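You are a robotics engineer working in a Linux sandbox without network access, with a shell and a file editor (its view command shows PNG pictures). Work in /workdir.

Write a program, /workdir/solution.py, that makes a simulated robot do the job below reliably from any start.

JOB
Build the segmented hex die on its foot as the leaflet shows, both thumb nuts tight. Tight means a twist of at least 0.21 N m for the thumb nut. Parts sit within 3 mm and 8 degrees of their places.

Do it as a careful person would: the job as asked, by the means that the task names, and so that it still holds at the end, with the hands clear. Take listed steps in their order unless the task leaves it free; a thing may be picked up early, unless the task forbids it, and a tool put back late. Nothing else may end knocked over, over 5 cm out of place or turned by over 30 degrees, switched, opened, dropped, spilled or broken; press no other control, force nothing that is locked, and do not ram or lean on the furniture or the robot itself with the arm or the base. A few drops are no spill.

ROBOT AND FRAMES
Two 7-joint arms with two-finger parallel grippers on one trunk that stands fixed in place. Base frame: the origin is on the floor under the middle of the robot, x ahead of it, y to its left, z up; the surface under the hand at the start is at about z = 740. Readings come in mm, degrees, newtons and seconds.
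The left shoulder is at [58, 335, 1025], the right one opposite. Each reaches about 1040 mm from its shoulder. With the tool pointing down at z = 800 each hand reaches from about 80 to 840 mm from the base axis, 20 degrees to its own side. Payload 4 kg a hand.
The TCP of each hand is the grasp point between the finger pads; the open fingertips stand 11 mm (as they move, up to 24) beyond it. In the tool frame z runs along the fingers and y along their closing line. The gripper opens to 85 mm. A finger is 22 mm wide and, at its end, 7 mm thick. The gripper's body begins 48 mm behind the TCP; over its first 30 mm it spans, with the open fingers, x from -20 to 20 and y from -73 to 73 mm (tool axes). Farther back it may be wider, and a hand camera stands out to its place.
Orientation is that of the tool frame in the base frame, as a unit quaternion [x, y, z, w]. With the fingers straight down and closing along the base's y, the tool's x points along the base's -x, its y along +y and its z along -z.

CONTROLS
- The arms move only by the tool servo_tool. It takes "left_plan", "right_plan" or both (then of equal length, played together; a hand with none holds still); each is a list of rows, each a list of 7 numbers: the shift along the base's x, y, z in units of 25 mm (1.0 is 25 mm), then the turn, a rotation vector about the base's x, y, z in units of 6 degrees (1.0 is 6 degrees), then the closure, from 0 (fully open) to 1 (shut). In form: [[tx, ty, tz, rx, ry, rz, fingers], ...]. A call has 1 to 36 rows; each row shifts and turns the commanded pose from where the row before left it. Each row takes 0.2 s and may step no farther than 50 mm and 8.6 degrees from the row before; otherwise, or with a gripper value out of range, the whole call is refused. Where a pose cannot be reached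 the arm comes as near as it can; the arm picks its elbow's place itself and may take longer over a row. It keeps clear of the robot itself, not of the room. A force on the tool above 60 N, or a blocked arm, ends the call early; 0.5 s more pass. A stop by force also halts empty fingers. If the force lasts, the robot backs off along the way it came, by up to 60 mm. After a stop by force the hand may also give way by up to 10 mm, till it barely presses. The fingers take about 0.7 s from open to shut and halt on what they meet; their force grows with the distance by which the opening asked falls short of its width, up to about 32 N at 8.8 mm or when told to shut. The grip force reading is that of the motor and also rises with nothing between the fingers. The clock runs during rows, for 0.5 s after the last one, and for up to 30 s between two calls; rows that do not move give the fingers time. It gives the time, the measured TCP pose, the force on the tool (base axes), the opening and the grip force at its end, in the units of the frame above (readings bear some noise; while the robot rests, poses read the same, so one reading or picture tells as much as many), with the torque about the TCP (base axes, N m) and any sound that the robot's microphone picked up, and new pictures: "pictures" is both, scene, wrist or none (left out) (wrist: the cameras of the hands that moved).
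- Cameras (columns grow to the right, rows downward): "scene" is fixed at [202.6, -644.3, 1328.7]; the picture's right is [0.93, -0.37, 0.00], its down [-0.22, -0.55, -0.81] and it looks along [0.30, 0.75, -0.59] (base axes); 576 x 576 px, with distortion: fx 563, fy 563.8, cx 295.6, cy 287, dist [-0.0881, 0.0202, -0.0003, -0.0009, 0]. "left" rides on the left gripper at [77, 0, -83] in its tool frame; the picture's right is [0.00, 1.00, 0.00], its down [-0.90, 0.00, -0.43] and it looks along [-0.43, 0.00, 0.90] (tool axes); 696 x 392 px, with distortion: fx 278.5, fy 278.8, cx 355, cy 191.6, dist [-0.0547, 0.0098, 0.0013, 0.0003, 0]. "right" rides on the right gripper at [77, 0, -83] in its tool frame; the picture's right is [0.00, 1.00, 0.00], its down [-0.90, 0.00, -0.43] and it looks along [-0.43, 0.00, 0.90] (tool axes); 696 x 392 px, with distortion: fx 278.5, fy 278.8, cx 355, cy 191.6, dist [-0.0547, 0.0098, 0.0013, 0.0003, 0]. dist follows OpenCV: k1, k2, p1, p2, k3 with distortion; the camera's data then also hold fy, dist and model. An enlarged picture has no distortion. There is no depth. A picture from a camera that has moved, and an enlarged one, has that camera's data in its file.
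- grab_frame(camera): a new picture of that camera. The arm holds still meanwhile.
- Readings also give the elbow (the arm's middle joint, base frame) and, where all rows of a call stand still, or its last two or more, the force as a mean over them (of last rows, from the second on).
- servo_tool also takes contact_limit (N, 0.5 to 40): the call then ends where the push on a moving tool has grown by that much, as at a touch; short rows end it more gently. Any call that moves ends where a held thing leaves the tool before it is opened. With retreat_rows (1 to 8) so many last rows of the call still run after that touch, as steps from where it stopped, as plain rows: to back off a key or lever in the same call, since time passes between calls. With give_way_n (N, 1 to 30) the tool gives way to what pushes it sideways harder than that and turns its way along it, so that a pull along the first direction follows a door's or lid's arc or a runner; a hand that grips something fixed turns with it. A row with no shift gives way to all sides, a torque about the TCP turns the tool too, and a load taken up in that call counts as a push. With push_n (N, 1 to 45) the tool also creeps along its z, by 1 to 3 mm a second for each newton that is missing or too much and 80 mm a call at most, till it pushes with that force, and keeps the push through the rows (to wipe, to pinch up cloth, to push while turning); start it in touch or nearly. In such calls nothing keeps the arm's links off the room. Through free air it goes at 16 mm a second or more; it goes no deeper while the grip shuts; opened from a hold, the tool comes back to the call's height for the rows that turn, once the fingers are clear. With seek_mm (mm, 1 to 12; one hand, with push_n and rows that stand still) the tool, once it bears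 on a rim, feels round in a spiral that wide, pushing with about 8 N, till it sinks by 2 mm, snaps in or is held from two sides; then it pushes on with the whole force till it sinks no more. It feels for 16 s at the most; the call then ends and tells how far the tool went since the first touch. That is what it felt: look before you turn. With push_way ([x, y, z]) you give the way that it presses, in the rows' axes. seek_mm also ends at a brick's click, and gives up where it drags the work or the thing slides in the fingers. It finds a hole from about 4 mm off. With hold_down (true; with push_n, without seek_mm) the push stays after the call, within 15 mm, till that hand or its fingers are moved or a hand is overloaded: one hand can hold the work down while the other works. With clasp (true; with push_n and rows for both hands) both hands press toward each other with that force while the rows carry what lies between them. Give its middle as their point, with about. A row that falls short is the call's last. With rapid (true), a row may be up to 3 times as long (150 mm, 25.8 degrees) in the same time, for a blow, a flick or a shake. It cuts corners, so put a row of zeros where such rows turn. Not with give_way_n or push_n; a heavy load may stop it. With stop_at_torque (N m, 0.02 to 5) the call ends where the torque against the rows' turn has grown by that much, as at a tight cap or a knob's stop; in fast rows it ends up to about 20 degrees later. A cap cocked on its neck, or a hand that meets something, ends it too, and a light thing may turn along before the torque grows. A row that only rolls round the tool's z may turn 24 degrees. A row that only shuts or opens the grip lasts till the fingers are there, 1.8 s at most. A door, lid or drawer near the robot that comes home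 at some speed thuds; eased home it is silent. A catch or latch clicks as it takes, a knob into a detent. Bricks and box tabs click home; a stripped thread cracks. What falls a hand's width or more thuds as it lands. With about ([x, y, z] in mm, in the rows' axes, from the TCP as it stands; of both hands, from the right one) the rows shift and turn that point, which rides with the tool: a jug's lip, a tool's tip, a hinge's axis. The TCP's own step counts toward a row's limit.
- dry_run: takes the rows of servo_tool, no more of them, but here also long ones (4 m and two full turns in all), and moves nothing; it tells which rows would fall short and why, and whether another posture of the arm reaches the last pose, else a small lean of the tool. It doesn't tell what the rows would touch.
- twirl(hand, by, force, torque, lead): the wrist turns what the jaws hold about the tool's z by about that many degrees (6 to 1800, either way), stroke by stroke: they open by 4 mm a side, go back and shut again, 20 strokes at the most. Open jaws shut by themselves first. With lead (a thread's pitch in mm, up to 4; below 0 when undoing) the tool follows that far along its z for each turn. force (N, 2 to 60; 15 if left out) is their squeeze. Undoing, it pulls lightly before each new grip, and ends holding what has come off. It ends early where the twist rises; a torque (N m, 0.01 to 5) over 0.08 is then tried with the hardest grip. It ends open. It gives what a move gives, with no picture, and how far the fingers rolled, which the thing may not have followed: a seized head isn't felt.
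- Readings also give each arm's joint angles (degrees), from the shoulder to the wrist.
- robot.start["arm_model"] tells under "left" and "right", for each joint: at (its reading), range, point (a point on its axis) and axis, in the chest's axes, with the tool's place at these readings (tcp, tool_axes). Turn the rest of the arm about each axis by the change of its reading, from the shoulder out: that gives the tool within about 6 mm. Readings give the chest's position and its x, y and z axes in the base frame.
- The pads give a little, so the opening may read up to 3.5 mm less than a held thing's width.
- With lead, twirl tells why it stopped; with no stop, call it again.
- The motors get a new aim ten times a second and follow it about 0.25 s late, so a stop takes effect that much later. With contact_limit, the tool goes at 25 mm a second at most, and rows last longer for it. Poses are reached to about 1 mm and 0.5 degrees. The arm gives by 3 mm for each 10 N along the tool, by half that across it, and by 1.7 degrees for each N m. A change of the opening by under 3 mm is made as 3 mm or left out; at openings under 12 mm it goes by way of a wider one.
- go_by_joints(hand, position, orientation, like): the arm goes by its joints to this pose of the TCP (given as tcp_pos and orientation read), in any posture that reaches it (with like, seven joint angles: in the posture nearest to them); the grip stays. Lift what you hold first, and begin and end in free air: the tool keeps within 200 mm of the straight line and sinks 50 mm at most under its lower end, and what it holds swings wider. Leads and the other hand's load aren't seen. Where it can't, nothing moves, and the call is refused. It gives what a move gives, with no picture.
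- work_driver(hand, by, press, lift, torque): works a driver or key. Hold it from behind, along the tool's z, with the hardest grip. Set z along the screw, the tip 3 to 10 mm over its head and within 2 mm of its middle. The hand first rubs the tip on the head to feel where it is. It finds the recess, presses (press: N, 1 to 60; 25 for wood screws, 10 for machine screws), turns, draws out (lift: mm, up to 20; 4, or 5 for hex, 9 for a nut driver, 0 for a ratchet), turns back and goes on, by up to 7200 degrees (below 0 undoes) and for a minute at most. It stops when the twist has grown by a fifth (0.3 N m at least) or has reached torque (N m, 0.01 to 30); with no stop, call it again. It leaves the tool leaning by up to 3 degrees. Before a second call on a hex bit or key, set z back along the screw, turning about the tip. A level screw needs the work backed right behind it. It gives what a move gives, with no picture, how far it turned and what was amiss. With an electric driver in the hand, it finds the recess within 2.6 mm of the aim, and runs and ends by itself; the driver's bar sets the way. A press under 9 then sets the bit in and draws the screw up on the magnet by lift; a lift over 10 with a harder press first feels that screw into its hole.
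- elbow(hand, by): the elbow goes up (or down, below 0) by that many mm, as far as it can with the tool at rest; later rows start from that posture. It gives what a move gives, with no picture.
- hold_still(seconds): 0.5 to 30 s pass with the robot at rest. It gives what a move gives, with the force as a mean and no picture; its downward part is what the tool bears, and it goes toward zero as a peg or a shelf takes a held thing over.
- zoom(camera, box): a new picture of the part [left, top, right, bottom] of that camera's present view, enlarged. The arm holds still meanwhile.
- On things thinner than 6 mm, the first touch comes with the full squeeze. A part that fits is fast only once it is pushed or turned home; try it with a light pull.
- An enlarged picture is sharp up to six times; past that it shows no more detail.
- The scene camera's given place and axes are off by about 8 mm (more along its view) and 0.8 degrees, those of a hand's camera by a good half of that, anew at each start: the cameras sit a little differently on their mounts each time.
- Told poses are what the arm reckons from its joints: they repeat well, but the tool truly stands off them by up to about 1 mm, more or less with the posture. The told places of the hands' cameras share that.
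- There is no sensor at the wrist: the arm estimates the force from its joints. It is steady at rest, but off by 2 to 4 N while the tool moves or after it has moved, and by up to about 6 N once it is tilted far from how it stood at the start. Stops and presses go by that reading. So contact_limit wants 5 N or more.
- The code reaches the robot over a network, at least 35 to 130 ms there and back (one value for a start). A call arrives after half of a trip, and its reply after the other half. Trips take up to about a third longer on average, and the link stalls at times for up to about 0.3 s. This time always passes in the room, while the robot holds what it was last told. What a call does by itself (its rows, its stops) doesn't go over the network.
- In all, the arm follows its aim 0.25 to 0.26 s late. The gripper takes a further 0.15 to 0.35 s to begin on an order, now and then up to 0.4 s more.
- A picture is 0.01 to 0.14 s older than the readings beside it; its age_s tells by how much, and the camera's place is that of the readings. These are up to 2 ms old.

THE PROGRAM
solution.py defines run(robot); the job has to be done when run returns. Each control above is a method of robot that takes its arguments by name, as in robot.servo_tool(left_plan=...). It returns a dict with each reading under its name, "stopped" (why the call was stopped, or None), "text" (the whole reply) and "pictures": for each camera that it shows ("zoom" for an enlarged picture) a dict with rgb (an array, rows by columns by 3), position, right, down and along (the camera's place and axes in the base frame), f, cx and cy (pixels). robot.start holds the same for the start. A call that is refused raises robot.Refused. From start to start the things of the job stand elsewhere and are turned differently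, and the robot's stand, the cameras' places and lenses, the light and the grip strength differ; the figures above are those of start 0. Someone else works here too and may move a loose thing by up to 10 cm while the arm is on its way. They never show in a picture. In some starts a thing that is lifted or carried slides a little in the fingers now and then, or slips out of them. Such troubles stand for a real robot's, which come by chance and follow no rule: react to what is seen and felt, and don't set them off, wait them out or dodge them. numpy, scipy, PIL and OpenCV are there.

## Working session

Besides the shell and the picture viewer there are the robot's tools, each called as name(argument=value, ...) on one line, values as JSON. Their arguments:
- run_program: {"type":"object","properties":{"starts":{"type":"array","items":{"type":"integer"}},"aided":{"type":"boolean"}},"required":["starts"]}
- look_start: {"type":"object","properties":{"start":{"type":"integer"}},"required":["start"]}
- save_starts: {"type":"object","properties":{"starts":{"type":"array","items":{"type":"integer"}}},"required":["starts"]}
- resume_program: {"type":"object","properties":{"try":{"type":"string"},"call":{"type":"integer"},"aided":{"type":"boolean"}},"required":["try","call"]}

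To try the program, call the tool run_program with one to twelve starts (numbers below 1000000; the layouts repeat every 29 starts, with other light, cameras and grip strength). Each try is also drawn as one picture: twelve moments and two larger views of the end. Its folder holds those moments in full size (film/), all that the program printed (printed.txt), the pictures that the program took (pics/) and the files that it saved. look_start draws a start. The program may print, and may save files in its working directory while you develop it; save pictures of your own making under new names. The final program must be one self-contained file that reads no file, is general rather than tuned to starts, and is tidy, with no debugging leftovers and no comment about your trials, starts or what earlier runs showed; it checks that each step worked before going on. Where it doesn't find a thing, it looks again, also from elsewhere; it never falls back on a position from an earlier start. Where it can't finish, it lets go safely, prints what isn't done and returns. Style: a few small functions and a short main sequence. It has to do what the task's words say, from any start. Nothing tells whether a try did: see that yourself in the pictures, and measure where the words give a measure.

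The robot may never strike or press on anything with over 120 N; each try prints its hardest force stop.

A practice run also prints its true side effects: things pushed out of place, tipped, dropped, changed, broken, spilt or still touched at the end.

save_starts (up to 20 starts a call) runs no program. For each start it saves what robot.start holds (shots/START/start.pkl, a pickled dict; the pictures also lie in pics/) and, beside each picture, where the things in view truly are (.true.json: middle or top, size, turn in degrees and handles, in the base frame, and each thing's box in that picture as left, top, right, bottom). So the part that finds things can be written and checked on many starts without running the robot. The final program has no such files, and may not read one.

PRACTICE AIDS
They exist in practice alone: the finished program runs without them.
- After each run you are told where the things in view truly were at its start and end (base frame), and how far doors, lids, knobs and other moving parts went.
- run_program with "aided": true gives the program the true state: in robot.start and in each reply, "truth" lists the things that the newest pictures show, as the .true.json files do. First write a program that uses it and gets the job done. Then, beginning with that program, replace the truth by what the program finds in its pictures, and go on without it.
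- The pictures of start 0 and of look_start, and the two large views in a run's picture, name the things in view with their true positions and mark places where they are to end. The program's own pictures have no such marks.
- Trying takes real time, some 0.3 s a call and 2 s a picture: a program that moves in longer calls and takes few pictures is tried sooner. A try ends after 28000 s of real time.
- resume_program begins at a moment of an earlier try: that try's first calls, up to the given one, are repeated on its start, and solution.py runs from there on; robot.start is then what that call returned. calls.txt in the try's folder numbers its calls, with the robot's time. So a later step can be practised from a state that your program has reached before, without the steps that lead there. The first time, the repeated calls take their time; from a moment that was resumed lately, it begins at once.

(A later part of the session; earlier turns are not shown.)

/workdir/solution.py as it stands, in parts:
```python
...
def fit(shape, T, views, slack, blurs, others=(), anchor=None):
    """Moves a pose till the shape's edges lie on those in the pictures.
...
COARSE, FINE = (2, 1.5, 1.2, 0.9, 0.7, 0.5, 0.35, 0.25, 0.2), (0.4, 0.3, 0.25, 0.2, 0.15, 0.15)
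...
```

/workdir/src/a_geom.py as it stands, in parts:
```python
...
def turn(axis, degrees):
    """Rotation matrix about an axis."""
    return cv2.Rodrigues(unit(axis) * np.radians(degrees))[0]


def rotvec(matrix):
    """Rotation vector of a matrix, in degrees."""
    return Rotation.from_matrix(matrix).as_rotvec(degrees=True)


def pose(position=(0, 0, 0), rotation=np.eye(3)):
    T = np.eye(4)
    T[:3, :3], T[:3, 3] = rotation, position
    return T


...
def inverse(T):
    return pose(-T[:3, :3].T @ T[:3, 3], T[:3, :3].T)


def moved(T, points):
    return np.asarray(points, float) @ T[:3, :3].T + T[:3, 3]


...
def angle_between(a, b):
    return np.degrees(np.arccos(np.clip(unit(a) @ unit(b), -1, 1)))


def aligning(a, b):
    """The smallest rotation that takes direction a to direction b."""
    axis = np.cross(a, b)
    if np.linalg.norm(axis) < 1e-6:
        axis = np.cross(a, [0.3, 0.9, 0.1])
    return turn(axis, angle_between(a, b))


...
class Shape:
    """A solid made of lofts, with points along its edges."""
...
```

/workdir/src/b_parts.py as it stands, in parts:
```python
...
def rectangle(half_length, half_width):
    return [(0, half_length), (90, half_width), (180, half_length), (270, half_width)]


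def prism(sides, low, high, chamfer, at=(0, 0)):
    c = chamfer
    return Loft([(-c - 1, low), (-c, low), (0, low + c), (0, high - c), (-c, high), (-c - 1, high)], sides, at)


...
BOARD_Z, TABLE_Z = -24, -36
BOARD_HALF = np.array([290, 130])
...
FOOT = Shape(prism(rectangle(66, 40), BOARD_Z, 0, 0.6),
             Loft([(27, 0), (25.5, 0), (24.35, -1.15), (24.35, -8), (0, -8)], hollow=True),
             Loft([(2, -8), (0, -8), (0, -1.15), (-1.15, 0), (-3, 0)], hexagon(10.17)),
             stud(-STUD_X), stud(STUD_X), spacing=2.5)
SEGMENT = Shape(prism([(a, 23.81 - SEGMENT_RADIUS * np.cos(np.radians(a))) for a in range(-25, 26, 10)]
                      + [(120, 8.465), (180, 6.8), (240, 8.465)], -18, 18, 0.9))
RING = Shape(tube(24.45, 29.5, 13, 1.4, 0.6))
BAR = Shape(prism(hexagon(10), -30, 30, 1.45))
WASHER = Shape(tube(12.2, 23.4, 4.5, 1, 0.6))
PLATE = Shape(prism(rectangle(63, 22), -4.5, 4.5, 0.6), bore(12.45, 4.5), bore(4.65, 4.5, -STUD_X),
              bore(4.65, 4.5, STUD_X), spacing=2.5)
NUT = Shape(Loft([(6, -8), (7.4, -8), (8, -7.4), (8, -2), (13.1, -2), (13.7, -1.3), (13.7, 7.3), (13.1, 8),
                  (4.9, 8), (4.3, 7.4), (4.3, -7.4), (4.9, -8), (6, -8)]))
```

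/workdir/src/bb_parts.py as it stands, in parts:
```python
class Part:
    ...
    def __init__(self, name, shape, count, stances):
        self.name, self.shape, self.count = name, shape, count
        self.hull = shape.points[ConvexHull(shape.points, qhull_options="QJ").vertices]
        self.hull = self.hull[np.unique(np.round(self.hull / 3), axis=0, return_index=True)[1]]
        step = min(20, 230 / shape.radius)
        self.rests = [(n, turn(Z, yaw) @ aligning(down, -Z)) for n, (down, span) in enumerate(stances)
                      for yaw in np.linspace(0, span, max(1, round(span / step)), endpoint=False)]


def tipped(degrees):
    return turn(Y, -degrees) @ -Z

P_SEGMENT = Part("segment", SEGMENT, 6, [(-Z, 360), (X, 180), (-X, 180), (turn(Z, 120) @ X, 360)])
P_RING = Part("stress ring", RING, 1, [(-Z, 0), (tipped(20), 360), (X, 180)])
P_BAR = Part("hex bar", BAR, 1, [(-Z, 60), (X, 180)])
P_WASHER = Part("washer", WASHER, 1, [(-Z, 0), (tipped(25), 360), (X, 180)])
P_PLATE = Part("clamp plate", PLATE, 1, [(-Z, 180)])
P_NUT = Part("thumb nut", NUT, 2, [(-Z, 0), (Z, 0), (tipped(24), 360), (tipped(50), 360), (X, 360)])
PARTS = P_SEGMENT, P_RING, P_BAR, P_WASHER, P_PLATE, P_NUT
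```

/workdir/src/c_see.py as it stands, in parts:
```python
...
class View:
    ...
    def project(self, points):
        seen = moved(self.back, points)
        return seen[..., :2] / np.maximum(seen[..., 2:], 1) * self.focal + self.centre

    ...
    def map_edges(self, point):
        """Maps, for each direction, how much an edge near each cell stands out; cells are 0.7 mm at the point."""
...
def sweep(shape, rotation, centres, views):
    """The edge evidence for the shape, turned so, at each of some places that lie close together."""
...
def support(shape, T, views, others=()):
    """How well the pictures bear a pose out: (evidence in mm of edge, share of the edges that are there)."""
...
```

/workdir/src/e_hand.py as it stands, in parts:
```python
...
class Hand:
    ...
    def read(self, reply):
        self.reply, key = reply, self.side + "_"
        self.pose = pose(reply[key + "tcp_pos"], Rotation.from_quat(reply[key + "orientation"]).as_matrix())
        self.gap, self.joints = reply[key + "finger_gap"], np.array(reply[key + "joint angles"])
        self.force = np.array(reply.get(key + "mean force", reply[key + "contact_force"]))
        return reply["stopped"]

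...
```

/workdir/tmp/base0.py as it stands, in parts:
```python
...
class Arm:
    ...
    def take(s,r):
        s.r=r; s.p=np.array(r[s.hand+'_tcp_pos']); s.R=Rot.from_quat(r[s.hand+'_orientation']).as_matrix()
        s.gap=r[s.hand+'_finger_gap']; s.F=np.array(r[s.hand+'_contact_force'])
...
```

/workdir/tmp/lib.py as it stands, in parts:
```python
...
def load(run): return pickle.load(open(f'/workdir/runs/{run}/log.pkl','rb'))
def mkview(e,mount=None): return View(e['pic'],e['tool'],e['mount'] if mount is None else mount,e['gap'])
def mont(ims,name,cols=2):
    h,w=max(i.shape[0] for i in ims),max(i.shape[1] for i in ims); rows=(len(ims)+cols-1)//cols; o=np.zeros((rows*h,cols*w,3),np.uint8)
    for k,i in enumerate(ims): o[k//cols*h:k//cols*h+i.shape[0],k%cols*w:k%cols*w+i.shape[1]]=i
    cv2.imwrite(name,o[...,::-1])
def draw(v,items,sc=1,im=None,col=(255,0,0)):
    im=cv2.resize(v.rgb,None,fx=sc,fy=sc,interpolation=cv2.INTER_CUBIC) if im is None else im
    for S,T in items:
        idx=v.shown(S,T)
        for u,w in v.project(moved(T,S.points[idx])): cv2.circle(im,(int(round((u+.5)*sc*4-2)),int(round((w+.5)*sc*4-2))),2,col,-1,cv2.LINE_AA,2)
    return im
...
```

View /workdir/tmp/a.png

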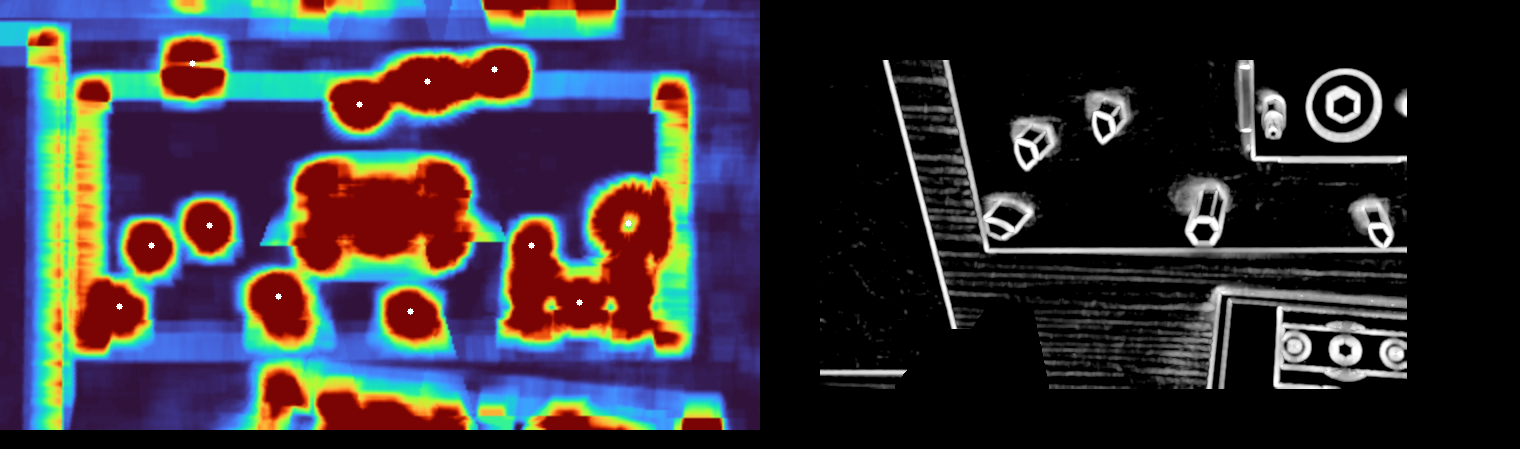

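```bash
cd /workdir && cat > src/d_bench.py <<'EOF'


# ---------------------------------------------------------------- what lies where

MAP_CORNER, MAP_SIZE = np.array([-100, -1000]), (1300, 2000)
FIXTURES = [(0, 0, *BOARD_HALF, BOARD_Z), (-240, 88, 5, 29, -16), (-160, 88, 5, 29, -16),
            (0, 0, 46, 49, -16), (0, 0, 74, 24, -16), (0, 0, 66, 40, 0)]
AROUND = np.array([[1, 1, 0], [-1, 1, 0], [-1, -1, 0], [1, -1, 0]])


class Thing:
    def __init__(self, part, place, evidence=0.0, share=0.0):
        self.part, self.pose, self.evidence, self.share = part, place, evidence, share

    @property
    def centre(self):
        return self.pose[:3, 3]

    @property
    def hull(self):
        return moved(self.pose, self.part.hull)

    def overlaps(self, other):
        if np.linalg.norm(self.centre - other.centre) > self.part.shape.radius + other.part.shape.radius:
            return False
        return any(b.part.encloses(moved(inverse(b.pose), a.centre + (a.hull - a.centre) * scale)).any()
                   for a, b in ((self, other), (other, self)) for scale in (0.2, 0.6, 0.9))


def paint(heights, points):
    """Raises a height map, within the points' outline, to the highest of them."""
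    cells = np.rint((points[:, :2] - MAP_CORNER) * 8).astype(np.int32)[:, ::-1]
    low, high = np.maximum(cells.min(0) // 8, 0), cells.max(0) // 8 + 2
    window = heights[low[1]:high[1], low[0]:high[0]]
    mask = cv2.fillConvexPoly(np.zeros(window.shape, np.uint8), cv2.convexHull(cells - low * 8).astype(np.int32), 1, 8, 3)
    window[mask > 0] = np.maximum(window[mask > 0], points[:, 2].max())


def height_at(heights, points):
    cells = np.rint(points[..., :2] - MAP_CORNER).astype(np.int32)
    return heights.take(cells[..., 0] * MAP_SIZE[1] + cells[..., 1], mode="clip")


class Bench:
    """The foot on its board, the leaflet, the loose parts and those that are built in."""

    def __init__(self, foot):
        self.foot, self.leaflet, self.loose, self.built = foot, None, [], []
        self.ground = np.full(MAP_SIZE, foot[2, 3] + TABLE_Z, np.float32)
        for x, y, half_x, half_y, top in FIXTURES:
            paint(self.ground, moved(foot, AROUND * [half_x, half_y, 0] + [x, y, top]))
        self.floor = cv2.erode(self.ground, np.ones((5, 5)))

    def settled(self, part, rotation, places):
        """The centres at which a part, turned so, rests over these places."""
        points = part.hull @ rotation.T
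        points = points[points[:, 2] < points[:, 2].min() + 26]
        points = points[np.argsort(points[:, 2])[::1 + len(points) // 60]]
        cells = np.rint(places[:, :2] - MAP_CORNER).astype(np.int32) @ [MAP_SIZE[1], 1]
        offsets = np.rint(points[:, :2]).astype(np.int32) @ [MAP_SIZE[1], 1]
        return np.c_[places[:, :2], (self.floor.take(cells + offsets[:, None], mode="clip") - points[:, 2:]).max(0)]


def best_views(views, point, count=3):
    """The views that hold a point farthest inside their frames."""
    margins = [np.minimum(view.project(point), view.size - view.project(point)).min() / view.scale(point)
               for view in views]
    return [views[k] for k in np.argsort(margins)[::-1][:count] if margins[k] > 0]


def guesses(bench, parts, views, centre, patches):
    """Coarse poses at which parts may lie, within some square patches about a centre."""
    found, cells = [], np.arange(-12, 12) * 3 + 1.5
    grid = np.dstack(np.meshgrid(cells, cells, [0])).reshape(-1, 3)
    for i, j in itertools.product(*(np.arange(count) - (count - 1) / 2 for count in patches)):
        middle = centre + [72 * i, 72 * j, 0]
        near = best_views(views, middle)
        for part in parts if near else ():
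            for _, rests in itertools.groupby(part.rests, lambda rest: rest[0]):
                rotations = [rotation for _, rotation in rests]
                centres = [bench.settled(part, rotation, grid + middle) for rotation in rotations]
                scores = np.array([sweep(part.shape, *rest, near) for rest in zip(rotations, centres)]) / len(near)
                best = scores.max(0).reshape(24, 24)
                for k in np.flatnonzero((best == cv2.dilate(best, np.ones((7, 7)))) & (best > 8)):
                    n = scores[:, k].argmax()
                    found.append(Thing(part, pose(centres[n][k], rotations[n]), scores[n, k]))
    return sorted(found, key=lambda thing: -thing.evidence)


LOOSE = np.array([4, 4, 2, 8, 8, 12.0])


def refined(thing, views, others=()):
    shape, views = thing.part.shape, best_views(views, thing.centre)
    place = fit(shape, thing.pose, views, LOOSE, COARSE[1:], others)
    evidence, share = support(shape, place, views, others)
    return Thing(thing.part, place, evidence / max(len(views), 1), share)
EOF
python3 - <<'EOF'
s=open('/workdir/src/bb_parts.py').read()
s=s.replace('''        self.hull = shape.points[ConvexHull(shape.points, qhull_options="QJ").vertices]
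''','''        hull = ConvexHull(shape.points)
        self.hull, self.planes = shape.points[hull.vertices], hull.equations
''').replace('''endpoint=False)]
''','''endpoint=False)]

    def encloses(self, points):
        return (points @ self.planes[:, :3].T + self.planes[:, 3]).max(1) < -1
''')
open('/workdir/src/bb_parts.py','w').write(s)
EOF
cat >> tmp/lib.py <<'EOF'
NAMES={'carbide segment':P_SEGMENT,'stress ring':P_RING,'hexagon setting bar':P_BAR,'face washer':P_WASHER,'clamp plate':P_PLATE,'thumb nut':P_NUT}
def tilt(T): return angle_between(T[:3,2],Z)
def match(th,truth):
    c=[t for t in truth if NAMES.get(t['name']) is th.part]; t=min(c,key=lambda t:np.linalg.norm(th.centre-t['centre'])); return t,np.linalg.norm(th.centre-t['centre'])
EOF
cat > tmp/t5.py <<'EOF'
exec(open('tmp/lib.py').read())
MO=pickle.load(open('tmp/mounts.pkl','rb'))
st=int(sys.argv[1]); L=load(f'007_start{st}'); F=MO[st,'right'][1]; truth=L[-1]['things']
V=[mkview(e,MO[st,e['side']][0]) for e in L if e['tag']=='sur']
for v in V: v.map_edges(F[:3,3])
B=Bench(F); t0=time.time()
G=guesses(B,PARTS,V,F[:3,3]-[0,0,20],(6,11)); print(len(G),time.time()-t0)
done=[]
while G and len(done)<30:
    g=G[0]; group=[h for h in G if h.overlaps(g)]
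    R=[(refined(h,V),h) for h in group[:8]]; R.sort(key=lambda r:-r[0].evidence); b=R[0][0]; done.append(b)
    t,d=match(b,truth)
    print('OK ' if d<4 else '-- ',b.part.name[:8],b.centre-F[:3,3],'tilt %.0f/%d d %.1f'%(tilt(b.pose),t['tilt'],d),' | '.join('%s%.0f g%.0f e%.0f s%.2f'%(r.part.name[:3],tilt(r.pose),h.evidence,r.evidence,r.share) for r,h in R[:4]))
    G=[h for h in G if h is not g and not h.overlaps(b)]
print(time.time()-t0)
EOF
python3 tmp/t5.py 8 > tmp/o8.txt & python3 tmp/t5.py 17 > tmp/o17.txt; wait; cat tmp/o8.txt tmp/o17.txt
```

```text
191 21.321398496627808
OK  washer [-35.   163.72 -19.65] tilt 1/0 d 1.0 was1 g32 e265 s0.72 | was1 g60 e264 s0.72 | thu168 g20 e28 s0.32 | thu16 g16 e25 s0.34
--  clamp pl [ 88.42 199.86 -16.9 ] tilt 1/0 d 4.8 cla1 g60 e149 s0.38 | thu6 g16 e66 s0.51 | thu5 g19 e66 s0.51 | thu37 g16 e10 s0.29
OK  stress r [-114.98  106.76  -11.39] tilt 0/0 d 0.9 str0 g47 e328 s0.63 | str0 g31 e327 s0.62 | str13 g25 e131 s0.40 | str17 g28 e60 s0.32
OK  segment [ 154.   -153.88  -28.73] tilt 88/90 d 1.4 seg88 g27 e101 s0.67 | cla4 g35 e45 s0.29 | cla3 g38 e31 s0.28 | cla6 g26 e8 s0.26
OK  thumb nu [-163.08  169.03  -28.4 ] tilt 180/180 d 1.1 thu180 g37 e180 s0.68 | thu1 g19 e111 s0.64 | thu28 g17 e39 s0.39 | thu49 g14 e14 s0.30
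--  clamp pl [ -44.35 -318.67  -41.07] tilt 5/0 d 535.2 cla5 g35 e95 s0.33 | cla8 g28 e70 s0.32 | cla9 g30 e18 s0.27 | cla5 g31 e15 s0.26
--  clamp pl [  15.07 -318.41  -37.49] tilt 8/0 d 523.2 cla8 g28 e70 s0.32 | cla5 g31 e15 s0.26 | cla5 g29 e4 s0.25 | cla4 g31 e-48 s0.21
OK  segment [160.21 -59.19 -25.84] tilt 90/90 d 2.7 seg90 g18 e65 s0.59 | cla8 g23 e63 s0.31 | cla4 g26 e56 s0.30 | hex93 g9 e-1 s0.25
OK  hex bar [  88.85 -101.21    6.56] tilt 0/0 d 1.3 hex0 g25 e83 s0.57
--  hex bar [ 187.94 -206.79  -27.23] tilt 90/0 d 147.4 hex90 g14 e35 s0.37 | hex90 g16 e31 s0.35 | hex91 g11 e22 s0.32 | cla12 g25 e20 s0.27
--  hex bar [198.93  24.37 -23.02] tilt 82/0 d 169.6 hex82 g13 e33 s0.36 | seg87 g9 e14 s0.33 | thu51 g10 e13 s0.31 | cla4 g17 e-1 s0.25
OK  segment [ 47.04 -93.22  -5.54] tilt 0/0 d 1.2 seg0 g24 e77 s0.65 | thu172 g9 e-51 s0.12
--  clamp pl [-103.32 -316.55  -34.52] tilt 8/0 d 550.5 cla8 g23 e-61 s0.20 | cla10 g11 e-68 s0.19
--  washer [-0.56 -0.17 -0.94] tilt 11/0 d 167.9 was11 g19 e114 s0.46 | was6 g19 e78 s0.39 | was18 g16 e49 s0.34 | str88 g14 e-2 s0.25
--  clamp pl [ 187.44 -317.99  -36.36] tilt 9/0 d 526.9 cla9 g9 e6 s0.26 | str91 g9 e-6 s0.24 | cla5 g18 e-10 s0.24 | cla3 g20 e-40 s0.21
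OK  segment [ 78.02 -41.22  -5.11] tilt 0/0 d 1.5 seg0 g20 e65 s0.58
OK  segment [-124.8   -41.17   -5.09] tilt 0/0 d 1.5 seg0 g19 e66 s0.64
OK  segment [82.   50.62 -6.82] tilt 1/0 d 1.0 seg1 g19 e71 s0.66 | thu57 g10 e-11 s0.20 | thu176 g8 e-50 s0.13
OK  thumb nu [-98.18 305.22 -22.65] tilt 90/90 d 0.6 thu90 g18 e75 s0.55 | thu3 g10 e20 s0.32 | thu177 g13 e13 s0.28 | thu25 g14 e3 s0.26
--  clamp pl [-154.28  -49.58  -30.55] tilt 4/0 d 348.0 cla4 g10 e-59 s0.20 | cla5 g11 e-61 s0.20 | cla4 g16 e-70 s0.19 | cla4 g12 e-74 s0.19
--  clamp pl [-120.88 -361.26  -28.51] tilt 28/0 d 598.3 cla28 g16 e-18 s0.24 | cla30 g12 e-64 s0.19 | cla29 g12 e-69 s0.19 | cla31 g12 e-72 s0.19
--  clamp pl [154.58  37.86 -27.87] tilt 10/0 d 174.8 cla10 g15 e-25 s0.23
--  washer [-49.03   4.35   7.48] tilt 83/0 d 161.6 was83 g13 e63 s0.43 | hex96 g8 e7 s0.27 | hex99 g8 e1 s0.25 | str88 g14 e-2 s0.25
--  clamp pl [ 202.76 -112.26  -28.04] tilt 17/0 d 331.9 cla17 g14 e22 s0.27 | cla17 g12 e20 s0.27 | thu52 g9 e15 s0.32 | was94 g9 e10 s0.28
--  clamp pl [-205.54 -391.95  -25.91] tilt 4/0 d 660.2 cla4 g14 e-17 s0.22
--  clamp pl [  37.   -361.24  -29.26] tilt 28/0 d 562.9 cla28 g14 e-50 s0.20 | cla29 g13 e-66 s0.19 | cla28 g12 e-68 s0.19 | cla30 g11 e-77 s0.18
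--  stress r [-145.22 -241.54   -5.97] tilt 92/0 d 348.8 str92 g8 e-37 s0.16 | cla4 g12 e-74 s0.19 | cla3 g10 e-80 s0.18
--  hex bar [  2.12 -77.14   2.02] tilt 91/0 d 91.0 hex91 g10 e23 s0.33 | hex91 g10 e19 s0.31 | hex91 g9 e10 s0.28 | hex88 g10 e7 s0.27
--  segment [197.47 113.05 -28.59] tilt 87/0 d 133.8 seg87 g9 e14 s0.33 | was93 g8 e8 s0.27
--  washer [ 212.51 -285.64  -12.88] tilt 92/0 d 512.6 was92 g9 e53 s0.54 | thu98 g9 e19 s0.34 | str91 g9 e-6 s0.24
28.240731716156006
242 20.000776529312134
OK  clamp pl [ 87.92 200.85 -11.57] tilt 1/0 d 1.2 cla1 g80 e429 s0.61 | thu5 g14 e56 s0.46 | thu4 g19 e54 s0.46 | thu178 g13 e23 s0.31
OK  stress r [  8.75 249.92 -11.39] tilt 1/0 d 1.3 str1 g39 e270 s0.59 | str15 g38 e126 s0.42 | str19 g29 e69 s0.34 | str2 g30 e53 s0.32
--  clamp pl [ -52.33 -315.7   -34.56] tilt 2/0 d 534.6 cla2 g37 e49 s0.29 | cla5 g33 e48 s0.29 | cla3 g19 e44 s0.29 | cla2 g33 e36 s0.29
OK  washer [-133.48   49.07  -21.67] tilt 29/30 d 1.5 was29 g36 e136 s0.51 | thu30 g11 e2 s0.26 | was4 g21 e-4 s0.24 | cla11 g17 e-49 s0.21
OK  thumb nu [-108.98  -20.18  -14.86] tilt 2/0 d 1.8 thu2 g31 e129 s0.72 | thu2 g23 e127 s0.72 | thu176 g18 e34 s0.34 | thu43 g16 e17 s0.32
--  clamp pl [ 114.89 -317.99  -39.  ] tilt 3/0 d 519.2 cla3 g20 e46 s0.29 | cla2 g15 e13 s0.26 | cla3 g29 e11 s0.26 | cla4 g28 e10 s0.26
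OK  segment [97.52 31.63 -6.55] tilt 1/0 d 1.5 seg1 g25 e60 s0.54 | thu54 g8 e-22 s0.16 | thu174 g8 e-43 s0.14
OK  hex bar [  82.28 -101.03    6.53] tilt 0/0 d 0.9 hex0 g25 e116 s0.70 | seg1 g8 e16 s0.33
OK  segment [-150.98 -186.77  -28.67] tilt 88/90 d 0.7 seg88 g18 e79 s0.71 | cla4 g24 e55 s0.30 | seg92 g18 e37 s0.41 | cla3 g20 e25 s0.27
--  thumb nu [181.17  -7.93 -25.76] tilt 53/0 d 292.1 thu53 g14 e49 s0.47 | cla15 g8 e9 s0.26 | cla2 g22 e-12 s0.24 | cla0 g25 e-14 s0.24
--  clamp pl [ 152.33 -111.41  -29.62] tilt 2/0 d 318.4 cla2 g22 e-12 s0.24 | cla0 g25 e-14 s0.24 | cla3 g15 e-23 s0.23 | cla3 g15 e-23 s0.23
--  clamp pl [-150.75 -108.86  -30.99] tilt 5/0 d 390.4 cla5 g22 e5 s0.25 | cla5 g24 e3 s0.25 | str90 g10 e-10 s0.23 | str90 g13 e-13 s0.22
--  clamp pl [151.62 -26.53 -24.05] tilt 7/0 d 235.5 cla7 g24 e-33 s0.22
--  washer [ 0.78 -0.75  1.02] tilt 3/30 d 144.5 was3 g17 e25 s0.29 | was1 g22 e11 s0.27 | cla9 g11 e10 s0.26 | was22 g17 e6 s0.26
OK  thumb nu [-145.78  115.62  -25.84] tilt 46/45 d 1.3 thu46 g19 e81 s0.58 | thu22 g17 e60 s0.47 | thu22 g18 e45 s0.41 | thu11 g16 e41 s0.40
OK  segment [  92.16 -259.91   -5.59] tilt 1/0 d 0.8 seg1 g22 e73 s0.67 | thu52 g10 e-8 s0.22 | thu166 g10 e-32 s0.17
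OK  segment [  31.25 -228.19   -5.61] tilt 0/0 d 0.8 seg0 g20 e72 s0.66 | thu57 g10 e2 s0.26 | thu29 g10 e-13 s0.20 | thu172 g12 e-37 s0.16
--  clamp pl [218.27 118.15 -30.89] tilt 20/0 d 155.3 cla20 g20 e86 s0.36 | hex102 g10 e26 s0.35 | cla3 g17 e-40 s0.20 | str94 g8 e-87 s0.12
OK  segment [  11.27 -170.26   -5.74] tilt 0/0 d 0.8 seg0 g19 e70 s0.64 | thu56 g9 e-5 s0.23 | thu86 g9 e-7 s0.22 | thu3 g10 e-14 s0.20
OK  segment [ 30.97 153.1   -7.24] tilt 1/0 d 1.9 seg1 g18 e56 s0.62 | thu41 g8 e-0 s0.25 | thu88 g9 e-14 s0.19 | thu171 g9 e-26 s0.18
--  stress r [-194.97 -363.3    -8.97] tilt 97/0 d 645.0 str97 g14 e49 s0.40 | cla24 g17 e-42 s0.22 | cla29 g14 e-43 s0.22 | cla32 g11 e-54 s0.20
--  clamp pl [ 195.65 -361.75  -31.62] tilt 18/0 d 572.2 cla18 g12 e-64 s0.18 | cla32 g12 e-70 s0.19 | cla31 g12 e-71 s0.19 | cla30 g8 e-71 s0.19
--  washer [-48.89   4.96  10.6 ] tilt 86/30 d 99.9 was86 g15 e52 s0.39 | was85 g13 e46 s0.37 | hex86 g8 e27 s0.33 | hex83 g8 e24 s0.32
--  stress r [-144.93  154.55   -4.61] tilt 91/0 d 180.2 str91 g9 e-18 s0.21 | str92 g10 e-21 s0.20 | cla5 g14 e-40 s0.21 | cla9 g14 e-87 s0.17
--  stress r [-145.16 -227.09   -6.83] tilt 91/0 d 500.1 str91 g14 e-12 s0.22 | str90 g10 e-27 s0.19
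--  clamp pl [  15.95 -360.82  -28.13] tilt 29/0 d 565.4 cla29 g14 e-35 s0.21 | cla32 g11 e-40 s0.21 | cla32 g11 e-54 s0.20 | cla32 g13 e-59 s0.20
--  clamp pl [-109.43 -360.83  -27.64] tilt 29/0 d 594.4 cla29 g14 e-43 s0.22
--  thumb nu [185.01  36.08 -25.23] tilt 53/0 d 301.0 thu53 g13 e50 s0.47 | seg94 g11 e28 s0.38 | str21 g8 e-56 s0.17
--  segment [200.04 -16.08 -24.99] tilt 88/0 d 115.2 seg88 g11 e42 s0.44 | thu55 g12 e32 s0.42
--  washer [-127.31  -30.33   -1.23] tilt 89/30 d 80.8 was89 g12 e5 s0.26 | was89 g9 e-2 s0.24 | str90 g8 e-22 s0.20
27.05168652534485
```

```bash
cd /workdir && cat > src/bb_parts.py <<'EOF'
LEAFLET_HALF, LEAFLET_LEAN = np.array([149, 210]), 27
LEAFLET = Shape(prism(rectangle(*LEAFLET_HALF), -1, 0, 0.2), spacing=6)


class Part:
    """A kind of thing: its shape, how many there are, and the ways it comes to rest.

    `stances` holds (its own direction that points down, the range of yaw that looks different).
    """

    def __init__(self, name, shape, count, stances):
        self.name, self.shape, self.count = name, shape, count
        self.planes = ConvexHull(shape.points).equations
        outside = np.flatnonzero(~self.encloses(shape.points, 0.3))
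        outside = outside[np.unique(np.round(shape.points[outside] / 3), axis=0, return_index=True)[1]]
        self.hull, self.normals = shape.points[outside], (shape.first + shape.second)[outside]
        step = np.clip(230 / shape.radius, 2, 20)
        self.rests = [[turn(Z, yaw) @ aligning(down, -Z)
                       for yaw in np.linspace(-span / 2, span / 2, max(1, round(span / step)), endpoint=False)]
                      for down, span in stances]

    def encloses(self, points, depth=1):
        return (points @ self.planes[:, :3].T + self.planes[:, 3]).max(1) < -depth


def tipped(degrees):
    return turn(Y, degrees) @ -Z


P_FOOT = Part("foot", FOOT, 1, [(-Z, 180)])
P_LEAFLET = Part("leaflet", LEAFLET, 1, [(tipped(90 - LEAFLET_LEAN), 40)])
P_SEGMENT = Part("segment", SEGMENT, 6, [(-Z, 360), (X, 180), (-X, 180), (turn(Z, 120) @ X, 360)])
P_RING = Part("stress ring", RING, 1, [(-Z, 0), (tipped(20), 360), (X, 180)])
P_BAR = Part("hex bar", BAR, 1, [(-Z, 60), (X, 180)])
P_WASHER = Part("washer", WASHER, 1, [(-Z, 0), (tipped(25), 360), (X, 180)])
P_PLATE = Part("clamp plate", PLATE, 1, [(-Z, 180)])
P_NUT = Part("thumb nut", NUT, 2, [(-Z, 0), (Z, 0), (tipped(24), 360), (tipped(50), 360), (X, 360)])
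PARTS = P_SEGMENT, P_RING, P_BAR, P_WASHER, P_PLATE, P_NUT
EOF
python3 - <<'EOF'
s=open('/workdir/src/d_bench.py').read()
a=s.index('    def settled(')
s=s[:a].rstrip()+'''


def settled(floor, part, rotation, places):
    """The centres at which a part, turned so, rests on a height map over these places."""
    points = part.hull @ rotation.T
    points = points[(points[:, 2] < points[:, 2].min() + 26) & (part.normals @ rotation[2] < 0)]
    cells = np.rint(places[:, :2] - MAP_CORNER).astype(np.int32) @ [MAP_SIZE[1], 1]
    offsets = np.rint(points[:, :2]).astype(np.int32) @ [MAP_SIZE[1], 1]
    return np.c_[places[:, :2], (floor.take(cells + offsets[:, None], mode="clip") - points[:, 2:].astype(np.float32)).max(0)]


def best_views(views, point, count=3):
    """The views that hold a point farthest inside their frames."""
    margins = [np.minimum(view.project(point), view.size - view.project(point)).min() / view.scale(point)
               for view in views]
    return [views[k] for k in np.argsort(margins)[::-1][:count] if margins[k] > 0]


def guesses(floor, parts, views, centre, patches, choose=best_views):
    """Coarse poses at which parts may lie, within some square patches about a centre; the likeliest first."""
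    found, cells = [], np.arange(-12, 12) * 3 + 1.5
    grid = np.dstack(np.meshgrid(cells, cells, [0])).reshape(-1, 3)
    for i, j in itertools.product(*(np.arange(count) - (count - 1) / 2 for count in patches)):
        middle = centre + [72 * i, 72 * j, 0]
        near = choose(views, middle)
        for part in parts if near else ():
            for rotations in part.rests:
                centres = [settled(floor, part, rotation, grid + middle) for rotation in rotations]
                scores = np.array([sweep(part.shape, *rest, near) for rest in zip(rotations, centres)]) / len(near)
                best = scores.max(0).reshape(24, 24)
                for k in np.flatnonzero((best == cv2.dilate(best, np.ones((7, 7)))) & (best > 7)):
                    n = scores[:, k].argmax()
                    found.append(Thing(part, pose(centres[n][k], rotations[n]), scores[n, k]))
    return sorted(found, key=lambda thing: -thing.evidence)


def locate(part, height, views, centre, patches, slack):
    """The best fit of a large thing that stands at about a given height."""
    floor, found = np.full(MAP_SIZE, height, np.float32), [Thing(part, None)]
    for guess in guesses(floor, [part], views, centre, patches, lambda views, _: views)[:4]:
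        place = fit(part.shape, guess.pose, views, slack, (4, 4, 3, 2.5) + COARSE)
        found.append(Thing(part, place, *support(part.shape, place, views)))
    return max(found, key=lambda thing: thing.evidence)


LOOSE = np.array([4, 4, 2, 8, 8, 12.0])


def refined(thing, views, others=()):
    shape, views = thing.part.shape, best_views(views, thing.centre)
    place = fit(shape, thing.pose, views, LOOSE, COARSE[1:], others)
    evidence, share = support(shape, place, views, others)
    return Thing(thing.part, place, evidence / max(len(views), 1), share)
'''
open('/workdir/src/d_bench.py','w').write(s)
EOF
cat > tmp/t6.py <<'EOF'
exec(open('tmp/lib.py').read())
MO=pickle.load(open('tmp/mounts.pkl','rb')); ims=[]
for st in map(int,sys.argv[1:]):
    L=load(f'007_start{st}'); truth=L[-1]['things']; F=MO[st,'right'][1]; t0=time.time()
    for e in L:
        if e['tag']=='over':
            v=mkview(e); v.map_edges(np.array([500,0,760])); f=locate(P_FOOT,752,[v],np.array([500,0,776]),(7,11),np.array([10,10,10,1,1,5.]))
            print(st,e['side'],f.centre-F[:3,3],rotvec(f.pose[:3,:3]),'%.0f %.2f'%(f.evidence,f.share))
        if e['tag']=='cal':
            v=mkview(e); v.map_edges(F[:3,3]); f=locate(P_FOOT,752,[v],F[:3,3]+[5,5,0],(1,1),np.array([10,10,10,2,2,5.])); print('%.2f'%f.share,end=' ')
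    V=[mkview(e,MO[st,e['side']][0]) for e in L if e['tag']=='over' or e['tag']=='sur' and e['vantage']==1]
    for v in V: v.map_edges(F[:3,3])
    t1=time.time();f=locate(P_LEAFLET,740,V,F[:3,3]+[270,0,100],(2,5),np.array([10,10,1,1,1,5.]))
    t=[t for t in truth if 'leaflet' in t['name']]
    print('\n leaflet',f.centre,f.pose[:3,2],f.pose[:3,1],'%.0f %.2f'%(f.evidence,f.share),t and (t[0]['centre'],t[0]['yaw']),t1-t0,time.time()-t1)
    ims.append(draw(V[1],[(LEAFLET,f.pose)]))
mont(ims,f'tmp/a{sys.argv[1]}.png')
EOF
python3 tmp/t6.py 0 1 4 5 > tmp/o8.txt & python3 tmp/t6.py 6 8 12 17 > tmp/o17.txt; wait; cat tmp/o8.txt tmp/o17.txt
```

```text
0 left [ 1.55 -2.17  2.28] [  0.6   -0.15 -89.86] 893 0.69
0 right [-1.91 -4.38  5.07] [ -0.51  -0.65 -90.02] 874 0.69
0.74 0.71 0.72 0.66 0.73 0.75 0.69 0.66 0.72 0.73 
 leaflet [769.78   8.3  874.67] [-0.87 -0.06  0.48] [-0.07  1.   -0.01] 2236 0.81 ([793.0, 10.0, 873.0], -86.0) 10.981763124465942 0.6298065185546875
1 left [-1.58  0.87 -3.95] [  1.21  -1.44 -89.51] 662 0.57
1 right [-1.34  3.91 11.81] [  0.51  -1.45 -89.85] 782 0.63
0.70 0.66 0.66 0.63 0.69 0.73 0.66 0.61 0.69 0.71 
 leaflet [660.77 -72.13 876.53] [-0.86 -0.06  0.51] [-0.06  1.    0.  ] 2568 0.80 ([684.0, -71.0, 873.0], -86.0) 9.051509141921997 0.5730254650115967
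4 left [-0.21  7.92 -0.15] [  0.98   0.02 -89.87] 558 0.54
4 right [-1.2  -0.08 -6.4 ] [  0.43   0.32 -89.92] 804 0.66
0.71 0.68 0.69 0.64 0.72 0.67 0.60 0.56 0.65 0.64 
 leaflet [735.16  10.55 874.38] [-0.86  0.1   0.5 ] [0.11 0.99 0.  ] 2183 0.74 ([757.0, 8.0, 873.0], -97.0) 8.469035387039185 0.5650296211242676
5 left [-8.24  0.65  8.73] [ -0.36  -0.08 -89.86] 770 0.63
5 right [-1.72 -0.98  6.03] [ -0.44   0.13 -90.29] 861 0.68
0.72 0.70 0.71 0.68 0.74 0.70 0.63 0.62 0.65 0.66 
 leaflet [833.16 -93.81 872.83] [-0.86  0.12  0.5 ] [ 0.14  0.99 -0.  ] 1982 0.78 [] 8.895767450332642 0.6549217700958252
6 left [-4.   -0.42 10.3 ] [  0.61   0.33 -90.21] 517 0.59
6 right [ 0.33 -5.25  1.68] [-0.49 -0.33 89.46] 624 0.57
0.65 0.63 0.59 0.59 0.64 0.68 0.63 0.64 0.66 0.66 
 leaflet [720.36 159.81 874.63] [-0.87 -0.02  0.5 ] [-0.03  1.   -0.  ] 2077 0.82 ([742.0, 160.0, 873.0], -88.0) 10.700797080993652 0.6206417083740234
8 left [-7.7   3.74 15.5 ] [  0.98   0.68 -90.31] 668 0.57
8 right [-4.88  3.08  4.77] [ -0.42   0.24 -90.37] 843 0.68
0.68 0.65 0.65 0.61 0.68 0.69 0.62 0.61 0.66 0.66 
 leaflet [ 711.1  -169.59  874.56] [-0.87  0.02  0.5 ] [ 0.02  1.   -0.  ] 2424 0.85 ([733.0, -171.0, 873.0], -91.0) 8.929794073104858 0.5466940402984619
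12 left [ 3.59 -0.36 -5.03] [ -0.23  -0.99 -90.2 ] 786 0.64
12 right [-8.12  2.26  9.89] [ -0.9   -0.36 -90.05] 788 0.64
0.70 0.67 0.70 0.65 0.72 0.72 0.69 0.68 0.72 0.73 
 leaflet [718.22  51.79 873.72] [-0.88 -0.08  0.47] [-0.09  1.    0.  ] 2423 0.83 ([742.0, 54.0, 873.0], -85.0) 8.54666018486023 0.5391144752502441
17 left [-7.25  9.65  4.84] [  0.65   0.64 -89.93] 897 0.69
17 right [ 1.6  -4.08 -5.91] [ 0.78 -0.74 90.19] 759 0.65
0.72 0.70 0.71 0.66 0.73 0.70 0.65 0.64 0.66 0.67 
 leaflet [770.28 -36.   875.91] [-0.87  0.08  0.49] [0.09 1.   0.  ] 1633 0.73 [] 8.696342468261719 0.5391700267791748
```

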